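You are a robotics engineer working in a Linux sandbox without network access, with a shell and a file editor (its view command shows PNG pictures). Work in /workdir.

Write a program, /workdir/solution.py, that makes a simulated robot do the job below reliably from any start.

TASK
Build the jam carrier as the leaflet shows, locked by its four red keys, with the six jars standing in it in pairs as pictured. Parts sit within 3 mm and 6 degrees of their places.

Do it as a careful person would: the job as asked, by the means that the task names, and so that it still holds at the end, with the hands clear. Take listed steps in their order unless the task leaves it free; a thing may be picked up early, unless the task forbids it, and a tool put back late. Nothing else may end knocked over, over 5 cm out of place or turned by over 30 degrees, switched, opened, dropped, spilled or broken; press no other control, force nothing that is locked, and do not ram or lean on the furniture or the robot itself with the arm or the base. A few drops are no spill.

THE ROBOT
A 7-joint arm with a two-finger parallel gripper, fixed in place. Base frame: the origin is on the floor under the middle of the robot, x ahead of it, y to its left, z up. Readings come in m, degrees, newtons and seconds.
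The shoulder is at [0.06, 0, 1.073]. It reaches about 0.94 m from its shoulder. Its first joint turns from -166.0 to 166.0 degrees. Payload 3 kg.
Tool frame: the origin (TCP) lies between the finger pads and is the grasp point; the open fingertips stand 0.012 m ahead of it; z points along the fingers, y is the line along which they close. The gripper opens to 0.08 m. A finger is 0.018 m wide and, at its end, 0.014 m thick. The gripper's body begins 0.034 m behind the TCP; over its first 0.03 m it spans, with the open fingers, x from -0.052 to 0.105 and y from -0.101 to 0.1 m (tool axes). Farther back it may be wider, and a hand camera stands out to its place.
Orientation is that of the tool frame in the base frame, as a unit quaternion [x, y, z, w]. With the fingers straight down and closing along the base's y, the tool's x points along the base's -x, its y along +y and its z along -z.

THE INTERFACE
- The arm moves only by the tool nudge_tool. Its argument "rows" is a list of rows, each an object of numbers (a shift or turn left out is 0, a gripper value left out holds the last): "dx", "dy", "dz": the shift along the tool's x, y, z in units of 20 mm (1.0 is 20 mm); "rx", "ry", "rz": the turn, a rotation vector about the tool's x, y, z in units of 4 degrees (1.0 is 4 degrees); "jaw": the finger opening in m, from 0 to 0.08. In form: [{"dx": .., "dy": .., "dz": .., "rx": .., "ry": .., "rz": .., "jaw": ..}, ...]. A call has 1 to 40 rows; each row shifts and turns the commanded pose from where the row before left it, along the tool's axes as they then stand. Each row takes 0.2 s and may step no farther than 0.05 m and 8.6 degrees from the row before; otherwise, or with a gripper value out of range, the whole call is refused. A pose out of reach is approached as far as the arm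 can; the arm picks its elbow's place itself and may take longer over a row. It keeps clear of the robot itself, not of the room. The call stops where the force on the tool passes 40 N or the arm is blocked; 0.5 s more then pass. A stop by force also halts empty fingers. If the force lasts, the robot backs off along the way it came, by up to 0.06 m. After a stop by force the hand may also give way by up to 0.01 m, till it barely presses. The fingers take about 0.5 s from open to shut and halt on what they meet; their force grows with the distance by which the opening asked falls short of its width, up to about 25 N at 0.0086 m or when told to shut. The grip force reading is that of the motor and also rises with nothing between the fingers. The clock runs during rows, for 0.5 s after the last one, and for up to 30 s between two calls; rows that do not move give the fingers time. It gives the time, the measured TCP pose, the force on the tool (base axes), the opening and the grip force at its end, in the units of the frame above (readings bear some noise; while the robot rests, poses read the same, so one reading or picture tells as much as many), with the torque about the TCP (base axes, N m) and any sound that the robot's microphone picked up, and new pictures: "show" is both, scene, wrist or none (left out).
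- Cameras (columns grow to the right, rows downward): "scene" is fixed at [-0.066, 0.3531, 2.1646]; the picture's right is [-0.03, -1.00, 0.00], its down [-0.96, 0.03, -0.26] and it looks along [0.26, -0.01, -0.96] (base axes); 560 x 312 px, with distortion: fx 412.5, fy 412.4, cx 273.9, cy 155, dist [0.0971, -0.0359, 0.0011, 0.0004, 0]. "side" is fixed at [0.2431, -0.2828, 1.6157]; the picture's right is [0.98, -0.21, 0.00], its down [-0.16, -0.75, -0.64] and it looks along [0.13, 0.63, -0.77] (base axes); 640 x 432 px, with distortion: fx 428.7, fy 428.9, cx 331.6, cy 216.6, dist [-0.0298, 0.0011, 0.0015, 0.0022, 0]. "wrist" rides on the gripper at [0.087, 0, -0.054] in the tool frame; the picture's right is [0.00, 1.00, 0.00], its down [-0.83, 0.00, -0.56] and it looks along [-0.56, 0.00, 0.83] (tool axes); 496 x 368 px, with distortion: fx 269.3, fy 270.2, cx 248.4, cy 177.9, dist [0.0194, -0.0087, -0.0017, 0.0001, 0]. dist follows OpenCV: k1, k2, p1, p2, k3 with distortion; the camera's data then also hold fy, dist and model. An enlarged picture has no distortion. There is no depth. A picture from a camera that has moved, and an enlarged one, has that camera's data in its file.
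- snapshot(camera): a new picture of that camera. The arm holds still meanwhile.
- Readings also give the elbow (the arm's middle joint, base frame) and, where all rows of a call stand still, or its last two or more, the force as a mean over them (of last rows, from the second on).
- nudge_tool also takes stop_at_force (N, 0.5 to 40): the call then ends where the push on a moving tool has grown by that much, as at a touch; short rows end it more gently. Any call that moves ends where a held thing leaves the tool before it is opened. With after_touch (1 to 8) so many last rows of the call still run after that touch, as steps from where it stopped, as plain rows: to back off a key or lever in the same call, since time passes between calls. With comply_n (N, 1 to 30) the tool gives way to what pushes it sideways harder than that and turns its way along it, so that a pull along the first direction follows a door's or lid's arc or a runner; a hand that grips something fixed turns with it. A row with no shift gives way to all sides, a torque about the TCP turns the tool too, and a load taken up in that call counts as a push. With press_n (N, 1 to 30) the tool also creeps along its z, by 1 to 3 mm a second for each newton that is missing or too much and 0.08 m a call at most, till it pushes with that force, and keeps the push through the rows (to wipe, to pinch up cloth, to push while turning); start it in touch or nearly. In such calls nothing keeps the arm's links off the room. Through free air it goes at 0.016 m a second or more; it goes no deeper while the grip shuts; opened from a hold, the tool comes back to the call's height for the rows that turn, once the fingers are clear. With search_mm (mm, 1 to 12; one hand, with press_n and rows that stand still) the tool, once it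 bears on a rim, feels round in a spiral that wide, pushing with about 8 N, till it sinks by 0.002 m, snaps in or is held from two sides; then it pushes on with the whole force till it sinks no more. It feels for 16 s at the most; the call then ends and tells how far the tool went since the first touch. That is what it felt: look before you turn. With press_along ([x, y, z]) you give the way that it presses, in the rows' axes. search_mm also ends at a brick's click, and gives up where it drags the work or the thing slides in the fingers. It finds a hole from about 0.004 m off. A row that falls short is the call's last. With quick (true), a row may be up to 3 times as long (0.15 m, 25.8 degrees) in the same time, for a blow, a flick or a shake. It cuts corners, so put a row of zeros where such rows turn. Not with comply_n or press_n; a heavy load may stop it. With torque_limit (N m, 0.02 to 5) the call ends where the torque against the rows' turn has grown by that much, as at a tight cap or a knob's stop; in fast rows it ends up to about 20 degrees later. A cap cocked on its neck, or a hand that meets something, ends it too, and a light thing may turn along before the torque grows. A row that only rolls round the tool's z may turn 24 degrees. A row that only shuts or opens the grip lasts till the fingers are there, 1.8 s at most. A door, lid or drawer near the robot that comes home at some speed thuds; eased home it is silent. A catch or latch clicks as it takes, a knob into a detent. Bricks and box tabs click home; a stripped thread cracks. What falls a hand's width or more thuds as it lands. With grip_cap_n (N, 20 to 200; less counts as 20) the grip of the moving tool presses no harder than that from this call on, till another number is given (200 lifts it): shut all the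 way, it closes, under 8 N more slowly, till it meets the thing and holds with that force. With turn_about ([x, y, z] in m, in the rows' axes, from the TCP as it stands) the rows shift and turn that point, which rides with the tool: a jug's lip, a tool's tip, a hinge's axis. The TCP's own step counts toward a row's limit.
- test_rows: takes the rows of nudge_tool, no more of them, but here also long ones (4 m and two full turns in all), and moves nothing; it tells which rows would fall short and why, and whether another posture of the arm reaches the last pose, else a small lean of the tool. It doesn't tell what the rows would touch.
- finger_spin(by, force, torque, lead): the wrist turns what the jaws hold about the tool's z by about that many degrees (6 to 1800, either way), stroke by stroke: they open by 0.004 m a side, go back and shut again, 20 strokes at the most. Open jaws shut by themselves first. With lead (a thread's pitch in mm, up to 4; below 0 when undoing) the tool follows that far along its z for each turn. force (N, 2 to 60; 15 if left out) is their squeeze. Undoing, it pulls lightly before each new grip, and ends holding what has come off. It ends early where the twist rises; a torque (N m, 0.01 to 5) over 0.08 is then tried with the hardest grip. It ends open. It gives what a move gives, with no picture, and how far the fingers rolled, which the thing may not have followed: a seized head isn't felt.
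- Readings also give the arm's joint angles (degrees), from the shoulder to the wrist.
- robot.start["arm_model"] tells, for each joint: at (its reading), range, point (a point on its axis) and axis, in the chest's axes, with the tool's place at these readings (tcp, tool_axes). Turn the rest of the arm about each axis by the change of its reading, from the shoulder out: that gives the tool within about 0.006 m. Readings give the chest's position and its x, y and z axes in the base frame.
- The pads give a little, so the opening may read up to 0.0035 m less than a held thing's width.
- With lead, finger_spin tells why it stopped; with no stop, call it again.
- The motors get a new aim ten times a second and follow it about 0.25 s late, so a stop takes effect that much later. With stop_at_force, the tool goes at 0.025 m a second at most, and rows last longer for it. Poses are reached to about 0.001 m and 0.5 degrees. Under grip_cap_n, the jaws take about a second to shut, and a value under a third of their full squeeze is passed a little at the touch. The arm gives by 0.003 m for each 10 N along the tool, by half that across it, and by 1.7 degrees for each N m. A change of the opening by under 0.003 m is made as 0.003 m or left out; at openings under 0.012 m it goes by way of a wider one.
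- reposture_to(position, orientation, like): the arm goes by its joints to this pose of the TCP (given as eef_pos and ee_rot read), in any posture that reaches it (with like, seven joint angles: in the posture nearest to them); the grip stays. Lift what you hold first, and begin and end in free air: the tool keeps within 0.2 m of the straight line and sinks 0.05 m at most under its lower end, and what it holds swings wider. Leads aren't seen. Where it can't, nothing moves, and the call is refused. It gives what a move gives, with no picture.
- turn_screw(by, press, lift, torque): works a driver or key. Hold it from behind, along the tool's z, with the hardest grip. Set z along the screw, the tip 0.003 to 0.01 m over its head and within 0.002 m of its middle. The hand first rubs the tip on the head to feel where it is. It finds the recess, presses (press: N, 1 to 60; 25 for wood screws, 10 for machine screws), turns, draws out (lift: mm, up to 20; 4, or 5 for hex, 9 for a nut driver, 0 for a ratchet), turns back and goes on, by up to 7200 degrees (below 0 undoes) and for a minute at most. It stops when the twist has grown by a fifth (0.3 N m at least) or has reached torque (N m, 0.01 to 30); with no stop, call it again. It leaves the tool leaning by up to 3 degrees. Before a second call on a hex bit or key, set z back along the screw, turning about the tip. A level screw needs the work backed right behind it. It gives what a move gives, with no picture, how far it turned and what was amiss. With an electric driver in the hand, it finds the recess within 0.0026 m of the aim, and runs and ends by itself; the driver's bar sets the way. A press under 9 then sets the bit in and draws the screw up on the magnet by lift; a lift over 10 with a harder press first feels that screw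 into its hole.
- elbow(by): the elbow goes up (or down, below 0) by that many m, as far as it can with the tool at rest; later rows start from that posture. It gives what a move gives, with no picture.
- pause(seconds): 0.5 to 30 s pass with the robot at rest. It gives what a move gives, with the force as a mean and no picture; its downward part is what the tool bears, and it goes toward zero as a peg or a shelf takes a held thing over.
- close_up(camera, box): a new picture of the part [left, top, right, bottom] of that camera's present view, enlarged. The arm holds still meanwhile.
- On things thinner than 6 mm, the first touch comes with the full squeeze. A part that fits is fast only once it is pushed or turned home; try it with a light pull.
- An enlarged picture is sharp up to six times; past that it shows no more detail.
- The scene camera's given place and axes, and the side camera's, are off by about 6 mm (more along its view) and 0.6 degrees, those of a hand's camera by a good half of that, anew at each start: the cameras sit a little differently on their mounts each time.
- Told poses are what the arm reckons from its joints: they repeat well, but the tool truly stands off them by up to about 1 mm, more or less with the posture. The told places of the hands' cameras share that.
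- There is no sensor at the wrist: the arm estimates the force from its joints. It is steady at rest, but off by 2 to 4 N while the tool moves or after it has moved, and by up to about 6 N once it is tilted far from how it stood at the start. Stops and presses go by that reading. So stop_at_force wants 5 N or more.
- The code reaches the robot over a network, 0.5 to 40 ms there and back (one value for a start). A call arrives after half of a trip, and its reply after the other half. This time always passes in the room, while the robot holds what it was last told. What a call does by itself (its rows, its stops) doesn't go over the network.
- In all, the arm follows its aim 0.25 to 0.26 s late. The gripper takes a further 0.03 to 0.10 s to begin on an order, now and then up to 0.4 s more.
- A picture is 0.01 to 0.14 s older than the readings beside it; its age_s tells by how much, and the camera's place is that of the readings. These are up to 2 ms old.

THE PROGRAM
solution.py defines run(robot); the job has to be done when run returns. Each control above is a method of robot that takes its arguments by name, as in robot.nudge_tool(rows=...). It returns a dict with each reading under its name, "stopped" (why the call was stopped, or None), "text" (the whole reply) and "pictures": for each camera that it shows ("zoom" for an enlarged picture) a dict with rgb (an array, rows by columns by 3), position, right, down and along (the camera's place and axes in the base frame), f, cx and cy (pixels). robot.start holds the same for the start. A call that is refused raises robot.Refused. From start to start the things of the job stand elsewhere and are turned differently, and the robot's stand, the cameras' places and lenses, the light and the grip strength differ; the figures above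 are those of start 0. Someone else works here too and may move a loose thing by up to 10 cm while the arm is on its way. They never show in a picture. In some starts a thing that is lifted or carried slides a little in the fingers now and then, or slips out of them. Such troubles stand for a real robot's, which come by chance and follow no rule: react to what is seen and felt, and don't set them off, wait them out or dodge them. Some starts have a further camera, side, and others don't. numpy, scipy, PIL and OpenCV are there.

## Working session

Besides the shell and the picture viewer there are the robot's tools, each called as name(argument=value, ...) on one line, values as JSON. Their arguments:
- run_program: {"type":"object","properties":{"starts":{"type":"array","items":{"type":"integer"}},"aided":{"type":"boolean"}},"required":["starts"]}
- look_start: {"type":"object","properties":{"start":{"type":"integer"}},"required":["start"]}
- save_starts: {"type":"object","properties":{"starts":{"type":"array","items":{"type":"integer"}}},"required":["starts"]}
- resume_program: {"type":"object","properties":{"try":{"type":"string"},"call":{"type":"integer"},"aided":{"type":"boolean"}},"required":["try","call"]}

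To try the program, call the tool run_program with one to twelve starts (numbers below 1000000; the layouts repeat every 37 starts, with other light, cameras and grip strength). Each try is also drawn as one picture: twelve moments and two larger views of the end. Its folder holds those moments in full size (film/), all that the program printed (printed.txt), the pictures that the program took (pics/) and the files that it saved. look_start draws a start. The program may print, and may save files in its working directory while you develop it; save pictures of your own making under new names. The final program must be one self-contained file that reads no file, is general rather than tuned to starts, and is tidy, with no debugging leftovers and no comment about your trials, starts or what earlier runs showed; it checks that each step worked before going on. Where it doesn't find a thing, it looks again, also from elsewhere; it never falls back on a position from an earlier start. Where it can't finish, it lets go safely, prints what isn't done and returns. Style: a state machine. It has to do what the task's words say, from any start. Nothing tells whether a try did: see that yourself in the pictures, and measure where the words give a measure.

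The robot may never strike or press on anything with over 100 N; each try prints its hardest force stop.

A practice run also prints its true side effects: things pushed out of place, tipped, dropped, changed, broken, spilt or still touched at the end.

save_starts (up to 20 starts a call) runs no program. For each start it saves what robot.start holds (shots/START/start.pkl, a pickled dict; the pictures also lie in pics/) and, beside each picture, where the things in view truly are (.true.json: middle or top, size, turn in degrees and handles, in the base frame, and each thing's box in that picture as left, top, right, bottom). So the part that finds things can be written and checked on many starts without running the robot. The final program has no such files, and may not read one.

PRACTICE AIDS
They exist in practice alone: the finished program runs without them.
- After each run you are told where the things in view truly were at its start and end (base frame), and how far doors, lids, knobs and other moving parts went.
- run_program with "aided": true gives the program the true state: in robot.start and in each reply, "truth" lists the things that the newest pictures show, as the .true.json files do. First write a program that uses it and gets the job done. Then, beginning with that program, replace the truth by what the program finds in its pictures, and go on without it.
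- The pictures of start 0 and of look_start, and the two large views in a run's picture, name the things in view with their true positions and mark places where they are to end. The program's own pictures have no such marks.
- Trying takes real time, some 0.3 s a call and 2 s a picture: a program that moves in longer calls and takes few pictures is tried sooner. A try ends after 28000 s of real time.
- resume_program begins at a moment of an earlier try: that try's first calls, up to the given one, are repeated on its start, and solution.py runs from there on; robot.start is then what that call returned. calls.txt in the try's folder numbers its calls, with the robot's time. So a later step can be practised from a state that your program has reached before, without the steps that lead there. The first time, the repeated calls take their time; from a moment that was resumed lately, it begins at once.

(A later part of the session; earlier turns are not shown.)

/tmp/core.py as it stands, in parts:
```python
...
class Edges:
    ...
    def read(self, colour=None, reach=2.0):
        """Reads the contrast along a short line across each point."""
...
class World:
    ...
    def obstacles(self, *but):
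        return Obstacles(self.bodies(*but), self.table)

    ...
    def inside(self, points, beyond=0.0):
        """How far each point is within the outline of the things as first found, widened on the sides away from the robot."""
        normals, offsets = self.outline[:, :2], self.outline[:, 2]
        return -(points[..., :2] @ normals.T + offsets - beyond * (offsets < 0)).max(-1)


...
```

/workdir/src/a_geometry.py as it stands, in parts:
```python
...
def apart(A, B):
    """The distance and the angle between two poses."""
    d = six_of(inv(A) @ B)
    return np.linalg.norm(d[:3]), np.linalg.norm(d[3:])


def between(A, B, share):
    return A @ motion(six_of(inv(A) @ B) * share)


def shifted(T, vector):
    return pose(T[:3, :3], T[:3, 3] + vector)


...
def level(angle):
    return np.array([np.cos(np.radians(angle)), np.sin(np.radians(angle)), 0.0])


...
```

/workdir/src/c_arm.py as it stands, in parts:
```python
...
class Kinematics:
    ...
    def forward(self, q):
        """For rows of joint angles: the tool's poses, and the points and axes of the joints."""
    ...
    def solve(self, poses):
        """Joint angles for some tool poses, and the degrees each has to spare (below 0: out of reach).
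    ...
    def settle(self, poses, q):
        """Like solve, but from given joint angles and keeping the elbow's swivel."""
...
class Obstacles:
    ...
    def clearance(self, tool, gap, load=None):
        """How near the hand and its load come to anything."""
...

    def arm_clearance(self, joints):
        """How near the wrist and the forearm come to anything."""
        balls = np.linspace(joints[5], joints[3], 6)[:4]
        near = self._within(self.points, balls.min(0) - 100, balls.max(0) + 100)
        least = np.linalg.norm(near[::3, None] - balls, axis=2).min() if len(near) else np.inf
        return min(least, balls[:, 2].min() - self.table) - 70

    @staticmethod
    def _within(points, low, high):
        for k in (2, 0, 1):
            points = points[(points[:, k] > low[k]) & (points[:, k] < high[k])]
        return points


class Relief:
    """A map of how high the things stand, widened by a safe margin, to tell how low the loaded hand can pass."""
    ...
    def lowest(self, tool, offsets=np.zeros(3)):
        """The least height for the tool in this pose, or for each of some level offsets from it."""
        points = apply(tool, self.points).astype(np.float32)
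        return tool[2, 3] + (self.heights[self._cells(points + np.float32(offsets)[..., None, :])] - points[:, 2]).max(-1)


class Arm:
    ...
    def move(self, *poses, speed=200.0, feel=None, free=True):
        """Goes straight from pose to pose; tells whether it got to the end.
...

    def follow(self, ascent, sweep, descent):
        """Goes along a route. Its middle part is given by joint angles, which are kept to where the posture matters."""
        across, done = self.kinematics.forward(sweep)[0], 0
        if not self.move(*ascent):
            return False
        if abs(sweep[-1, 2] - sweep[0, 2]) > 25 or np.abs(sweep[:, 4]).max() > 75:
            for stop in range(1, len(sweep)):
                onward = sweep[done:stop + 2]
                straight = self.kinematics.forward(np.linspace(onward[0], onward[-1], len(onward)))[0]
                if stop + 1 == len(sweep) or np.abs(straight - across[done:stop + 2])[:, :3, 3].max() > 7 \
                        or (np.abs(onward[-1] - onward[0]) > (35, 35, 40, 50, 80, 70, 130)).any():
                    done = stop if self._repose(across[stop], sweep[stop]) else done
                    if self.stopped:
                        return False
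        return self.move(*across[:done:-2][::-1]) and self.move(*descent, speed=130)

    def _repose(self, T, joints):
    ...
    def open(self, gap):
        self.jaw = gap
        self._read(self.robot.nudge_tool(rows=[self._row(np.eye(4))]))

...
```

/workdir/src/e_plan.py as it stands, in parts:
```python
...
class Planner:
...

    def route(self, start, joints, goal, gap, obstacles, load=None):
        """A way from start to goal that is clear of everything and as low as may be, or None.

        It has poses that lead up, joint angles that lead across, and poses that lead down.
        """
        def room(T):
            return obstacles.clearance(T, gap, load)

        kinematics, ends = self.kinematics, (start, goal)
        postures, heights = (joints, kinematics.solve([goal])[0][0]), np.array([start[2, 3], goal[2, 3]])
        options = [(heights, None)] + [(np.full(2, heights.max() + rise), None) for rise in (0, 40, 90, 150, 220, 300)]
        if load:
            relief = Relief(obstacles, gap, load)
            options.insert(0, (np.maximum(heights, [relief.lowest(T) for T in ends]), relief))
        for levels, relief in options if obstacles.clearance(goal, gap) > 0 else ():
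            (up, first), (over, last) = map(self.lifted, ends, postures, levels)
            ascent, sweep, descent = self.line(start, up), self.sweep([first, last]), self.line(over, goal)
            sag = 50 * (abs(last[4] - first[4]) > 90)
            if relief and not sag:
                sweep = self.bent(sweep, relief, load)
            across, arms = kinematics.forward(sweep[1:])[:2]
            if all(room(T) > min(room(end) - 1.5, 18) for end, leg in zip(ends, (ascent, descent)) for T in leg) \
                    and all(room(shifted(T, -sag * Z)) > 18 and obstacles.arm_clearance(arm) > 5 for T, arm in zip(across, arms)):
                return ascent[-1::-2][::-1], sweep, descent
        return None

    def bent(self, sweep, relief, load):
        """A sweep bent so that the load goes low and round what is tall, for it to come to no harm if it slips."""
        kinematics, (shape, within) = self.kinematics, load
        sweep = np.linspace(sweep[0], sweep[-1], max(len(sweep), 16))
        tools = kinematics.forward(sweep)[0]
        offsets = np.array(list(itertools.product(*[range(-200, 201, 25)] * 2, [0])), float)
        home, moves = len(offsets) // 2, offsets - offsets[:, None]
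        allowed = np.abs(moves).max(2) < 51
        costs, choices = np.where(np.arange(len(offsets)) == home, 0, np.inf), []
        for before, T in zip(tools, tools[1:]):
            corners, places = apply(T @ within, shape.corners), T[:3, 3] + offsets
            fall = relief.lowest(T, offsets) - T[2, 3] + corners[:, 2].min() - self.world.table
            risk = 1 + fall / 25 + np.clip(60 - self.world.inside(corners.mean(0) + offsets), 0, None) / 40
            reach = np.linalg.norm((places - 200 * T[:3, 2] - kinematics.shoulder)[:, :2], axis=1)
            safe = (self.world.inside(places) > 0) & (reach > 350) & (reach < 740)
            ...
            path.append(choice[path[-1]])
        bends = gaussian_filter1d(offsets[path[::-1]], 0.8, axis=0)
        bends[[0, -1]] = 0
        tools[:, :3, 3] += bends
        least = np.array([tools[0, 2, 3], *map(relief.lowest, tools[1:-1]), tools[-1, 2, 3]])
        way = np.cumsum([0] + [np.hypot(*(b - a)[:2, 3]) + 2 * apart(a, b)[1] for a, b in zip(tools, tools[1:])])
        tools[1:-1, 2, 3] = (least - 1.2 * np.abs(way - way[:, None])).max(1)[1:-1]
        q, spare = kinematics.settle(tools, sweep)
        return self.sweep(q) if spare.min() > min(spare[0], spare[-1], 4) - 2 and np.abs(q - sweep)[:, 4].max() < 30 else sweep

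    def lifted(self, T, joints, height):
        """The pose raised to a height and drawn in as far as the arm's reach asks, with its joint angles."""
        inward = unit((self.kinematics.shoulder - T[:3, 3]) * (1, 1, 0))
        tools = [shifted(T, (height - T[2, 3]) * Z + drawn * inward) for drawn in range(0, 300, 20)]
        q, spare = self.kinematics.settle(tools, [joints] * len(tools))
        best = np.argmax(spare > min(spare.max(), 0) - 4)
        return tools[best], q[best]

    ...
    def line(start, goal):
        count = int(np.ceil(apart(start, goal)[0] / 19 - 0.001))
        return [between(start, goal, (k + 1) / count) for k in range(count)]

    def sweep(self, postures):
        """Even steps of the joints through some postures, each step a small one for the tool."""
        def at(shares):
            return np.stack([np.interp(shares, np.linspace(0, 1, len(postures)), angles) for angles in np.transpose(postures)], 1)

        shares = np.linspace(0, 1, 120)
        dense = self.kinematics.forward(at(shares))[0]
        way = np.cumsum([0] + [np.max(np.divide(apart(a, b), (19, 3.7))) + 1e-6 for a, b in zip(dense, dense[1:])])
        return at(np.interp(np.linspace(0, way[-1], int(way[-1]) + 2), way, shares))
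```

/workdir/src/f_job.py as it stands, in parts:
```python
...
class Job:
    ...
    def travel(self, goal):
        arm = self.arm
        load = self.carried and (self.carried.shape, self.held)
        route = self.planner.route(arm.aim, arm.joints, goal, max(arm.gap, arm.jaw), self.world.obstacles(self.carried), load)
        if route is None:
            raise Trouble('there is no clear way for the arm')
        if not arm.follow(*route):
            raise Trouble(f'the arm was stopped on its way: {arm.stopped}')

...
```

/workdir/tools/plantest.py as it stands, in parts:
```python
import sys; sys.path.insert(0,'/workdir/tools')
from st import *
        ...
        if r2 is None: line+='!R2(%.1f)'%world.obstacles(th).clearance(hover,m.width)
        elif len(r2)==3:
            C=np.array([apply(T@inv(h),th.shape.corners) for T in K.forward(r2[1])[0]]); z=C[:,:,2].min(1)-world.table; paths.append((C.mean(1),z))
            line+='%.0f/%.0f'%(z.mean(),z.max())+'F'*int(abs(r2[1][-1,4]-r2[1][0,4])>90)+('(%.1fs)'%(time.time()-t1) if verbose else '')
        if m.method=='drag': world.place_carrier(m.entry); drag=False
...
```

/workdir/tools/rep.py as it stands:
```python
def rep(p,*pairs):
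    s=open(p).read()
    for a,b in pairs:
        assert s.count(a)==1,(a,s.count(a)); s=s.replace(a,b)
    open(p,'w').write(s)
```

View /workdir/pics/m.png

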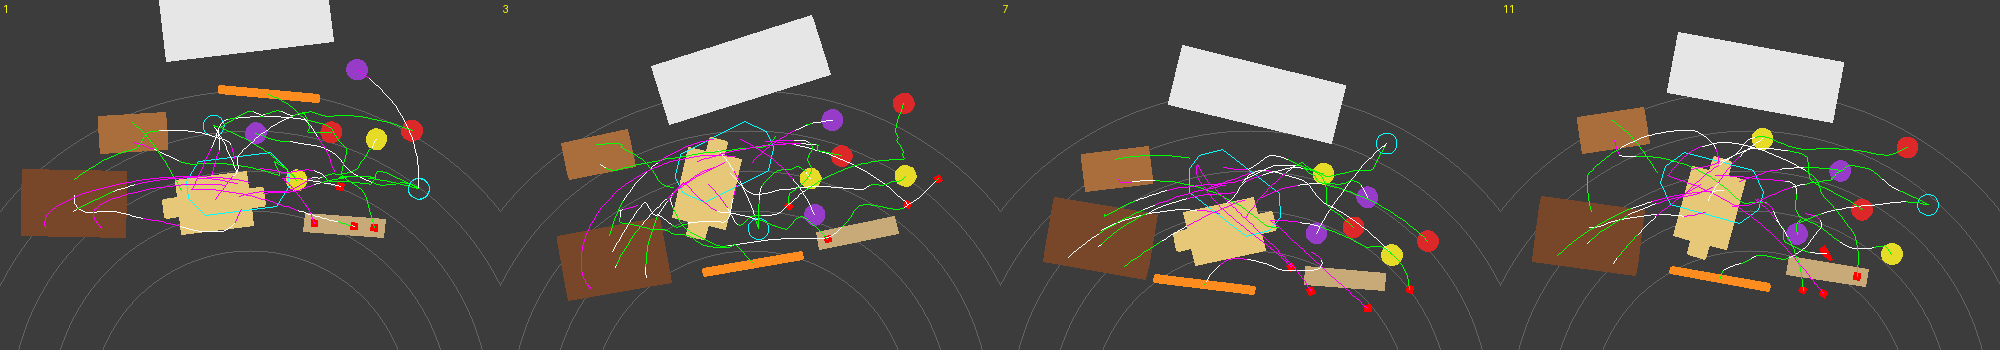

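```bash
cd /workdir && cat > /tmp/e2.py <<'E'
import sys; sys.path.insert(0,'/workdir/tools')
from rep import rep
s=open('src/e_plan.py').read()
a=s.index("    def route(self"); b=s.index("    def bent(self")
s=s[:a]+'''    def route(self, start, joints, goal, gap, obstacles, load=None):
        """Joint angles that lead from straight above or beside the start to straight above or beside the goal, or None.

        The way is clear of everything and as low as may be.
        """
        def room(T):
            return obstacles.clearance(T, gap, load)

        def leads(end, gate):
            least = min(room(end) - 1, 15)
            return all(room(between(end, gate, share)) > least for share in np.linspace(1, 0, int(apart(end, gate)[0] / 10) + 2))

        def options():
            if load:
                relief = Relief(obstacles, gap, load)
                gates = [next((gate for gate in self.gates(end, other, q, relief) if leads(end, gate[0])), None)
                         for end, other, q in zip(ends, ends[::-1], postures)]
                for swerve in (200, 0) if all(gates) else ():
                    yield self.bent(gates[0][1], gates[1][1], relief, load, swerve)
            for rise in (None, 0, 40, 80, 120, 170, 230, 300):
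                gates = [self.lifted(end, q, end[2, 3] if rise is None else max(start[2, 3], goal[2, 3]) + rise)
                         for end, q in zip(ends, postures)]
                if leads(start, gates[0][0]) and leads(goal, gates[1][0]):
                    yield self.sweep([q for _, q in gates])

        ends, postures = (start, goal), (joints, self.kinematics.solve([goal])[0][0])
        for sweep in options() if obstacles.clearance(goal, gap) > 0 else ():
            across, arms = self.kinematics.forward(sweep)[:2]
            if all(room(T) > 18 and obstacles.arm_clearance(arm) > 5 for T, arm in zip(across[1:], arms[1:])):
                return sweep
        return None

    def gates(self, end, other, joints, relief):
        """Poses in free air near one end of a way, each with its joint angles, the lowest and nearest first."""
        offsets = np.array([0 * Z] + [far * level(a) for far in (25, 50, 90, 140) for a in range(0, 360, 30)])
        offsets[:, 2] = (relief.lowest(end, offsets) - end[2, 3]).clip(0)
        costs = offsets[:, 2] + 0.3 * np.linalg.norm(offsets, axis=1) + 0.2 * np.linalg.norm(offsets + (end - other)[:3, 3], axis=1)
        tools = [shifted(end, offset) for offset in offsets[costs.argsort()]
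                 if not offset[:2].any() or self.world.inside(end[:3, 3] + offset) > 0]
        q, spare = self.kinematics.settle([end] + tools, [joints] * (len(tools) + 1))
        return [(T, posture) for T, posture, left in zip(tools, q[1:], spare[1:])
                if left > min(spare[0], 6) - 2 and abs(posture[4] - joints[4]) < 40]

'''+s[b:]
a=s.index("    @staticmethod\n    def line("); b=s.index("    def sweep(self")
s=s[:a]+s[b:]
open('src/e_plan.py','w').write(s)
rep('src/e_plan.py',
 ("def bent(self, sweep, relief, load):","def bent(self, first, last, relief, load, swerve):"),
 ("np.linspace(sweep[0], sweep[-1], max(len(sweep), 16))","np.linspace(first, last, max(len(self.sweep([first, last])), 12))"),
 ("range(-200, 201, 25)","range(-swerve, swerve + 1, 25)"),
 ("return self.sweep(q) if spare.min() > min(spare[0], spare[-1], 4) - 2 and np.abs(q - sweep)[:, 4].max() < 30 else sweep",
  "smooth = spare.min() > min(spare[0], spare[-1], 4) - 2 and np.abs(np.diff(q, axis=0)).max() < 25\n        return self.sweep(q) if smooth else sweep"))
rep('src/c_arm.py',
 ('''    def follow(self, ascent, sweep, descent):
        """Goes along a route. Its middle part is given by joint angles, which are kept to where the posture matters."""''',
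  '''    def follow(self, sweep, goal):
        """Goes to a goal by way of some joint angles, which are kept to where the posture matters."""'''),
 ("        if not self.move(*ascent):\n            return False\n        if abs(","        if not self._close_in(across[0]):\n            return False\n        if abs("),
 ('''and self.move(*descent, speed=130)
''','''and self._close_in(goal)

    def _close_in(self, T):
        return apart(self.aim, T)[0] < 1 or self.move(T, speed=110)
'''))
rep('src/f_job.py',("if not arm.follow(*route):","if not arm.follow(route, goal):"))
rep('tools/plantest.py',("elif len(r2)==3:","elif len(r2)>1:"),("K.forward(r2[1])[0]","K.forward(r2)[0]"),("r2[1][-1,4]-r2[1][0,4]","r2[-1,4]-r2[0,4]"))
E
python /tmp/e2.py && OMP_NUM_THREADS=1 python tools/plantest.py "[1,3,7,11]"
```

```text
1:  [set_down damson jar 0]58/99 [set_down quince jar 0]29/49 [drag floor 0] e50/53 e53/53 k78/105 k121/185 s108/154 s82/124 l76/118 s129/183F s95/184F q93/124 quince jar@8101/184 damson jar@891/184 [set_down damson jar 45]29/45 damson jar@870/184 tomato jar@854/124 tomato jar@874/125 bar@1880/158 k144/184 k72/184 t 34
3:  [set_down quince jar 0]43/63 [drag floor 0] e50/54 e48/54 k89/99 k66/100 s82/124 s116/182 l77/124 s107/184 s83/183F q89/124 quince jar@883/124 damson jar@8100/149 damson jar@8130/184 tomato jar@8119/184 tomato jar@2294/188 bar@1841/158 k67/184 k106/184 t 25
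7:  [set_down damson jar 0]82/99 [drag floor 0] e51/53 e53/53 k65/75F k91/184F s96/124 s130/184 l61/118 s105/182 s102/168 q101/132 quince jar@8102/124 damson jar@874/144 damson jar@880/176 tomato jar@854/124 tomato jar@854/130 bar@18101/158 k61/179 key@3878/184F t 27
11:  [drag floor 0] e50/54 end@1053/54 [set_down damson jar 0]75/99 k50/68F k73/131F s103/124 s92/126 l123/184 s118/182 s104/183 q91/184 quince jar@8114/124 damson jar@874/129 damson jar@867/124 tomato jar@864/124 tomato jar@867/124 bar@1885/158 key@3888/179 k86/185 t 31
```

```bash
cd /workdir && OMP_NUM_THREADS=1 python tools/show.py runs/022_start10 239 240 241 242 runs/022_start14 250 253 254 runs/022_start15 95 x1 c4
```

```text
(no output)
```

View /workdir/pics/m.png

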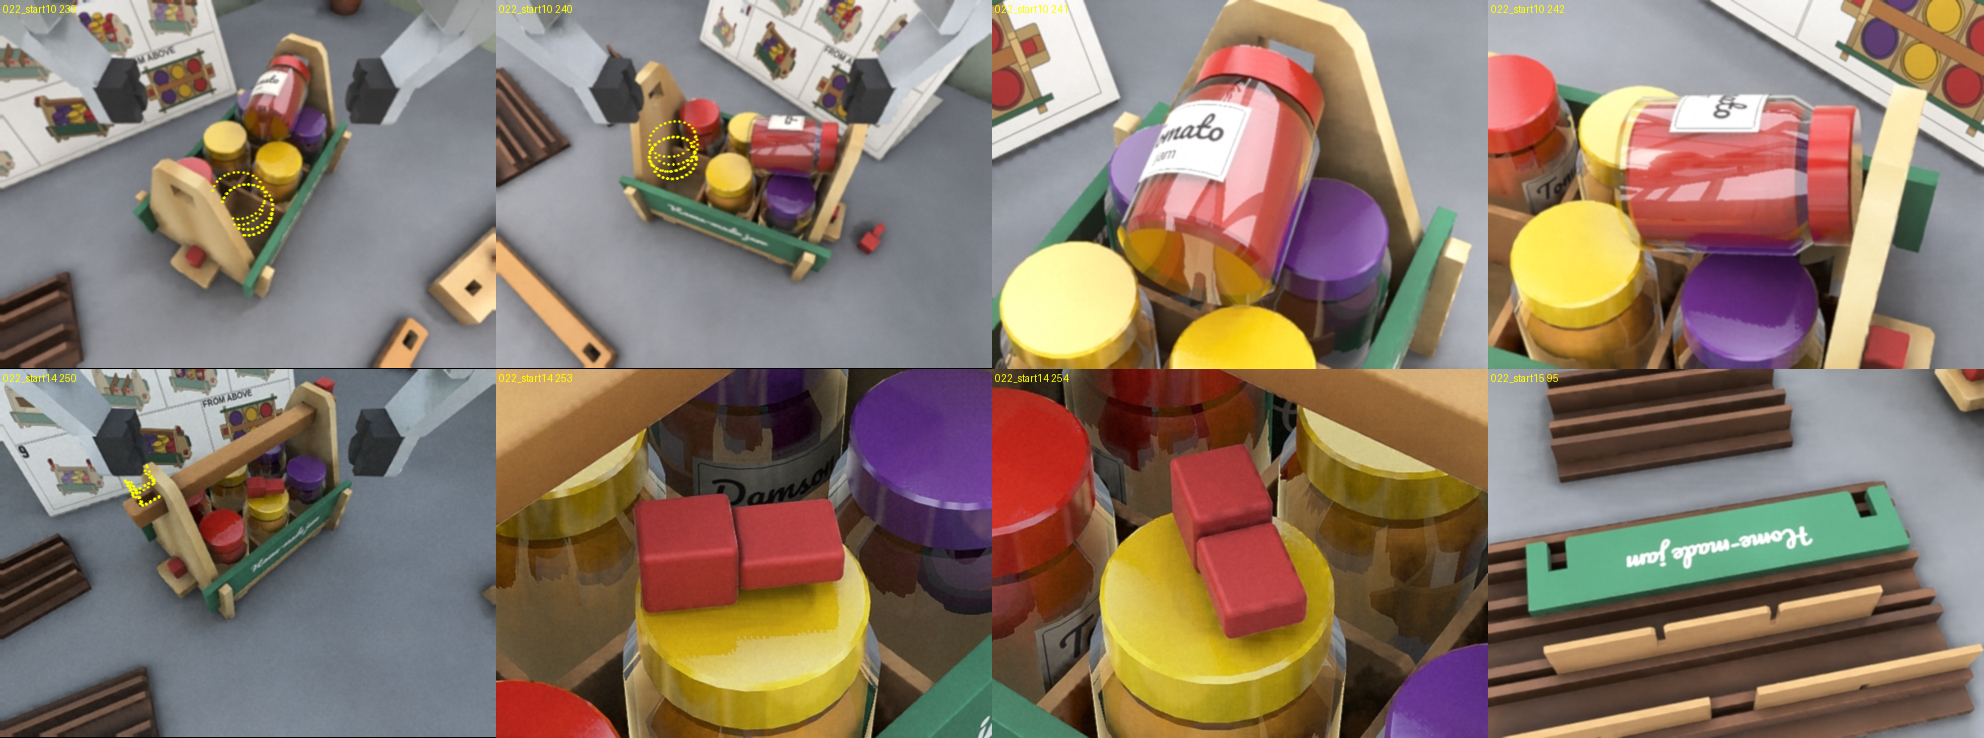

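```bash
cd /workdir && wc -l src/*.py && python tools/build.py && python -c "import runpy; runpy.run_path('solution.py')" && cat tools/build.py
```

```text
   288 src/a_geometry.py
   378 src/b_vision.py
   264 src/c_arm.py
   232 src/d_world.py
   422 src/e_plan.py
   678 src/f_job.py
  2262 total
"""build.py [final] [stop=N] [resume=runs/NNN_startS/state_XXXX.pkl]"""
import sys,glob,base64,zlib
a=dict(x.split('=') if '=' in x else (x,1) for x in sys.argv[1:])
src=''.join(open(f).read() for f in sorted(glob.glob('/workdir/src/*.py')))
if 'final' not in a:
    res=base64.b64encode(zlib.compress(open(a['resume'],'rb').read())).decode() if 'resume' in a else ''
    src+=f"\n\nRESUME={res!r}\nSTOP_LEFT={a.get('stop')}\nSTATES='survey choose locate grip lift pin_bar carry bring roll_over centre_bar drag set_down slide_on slide_home drop_key hang_side set_divider cross_divider stand_jar thread_bar push_bar release verify press slot_in put_away recover search inspect give_up'.split()\n"+open('/workdir/exp/devtail.py').read()
    if 'extra' in a: src+=open(a['extra']).read()
open('/workdir/solution.py','w').write(src); compile(src,'s','exec')
```

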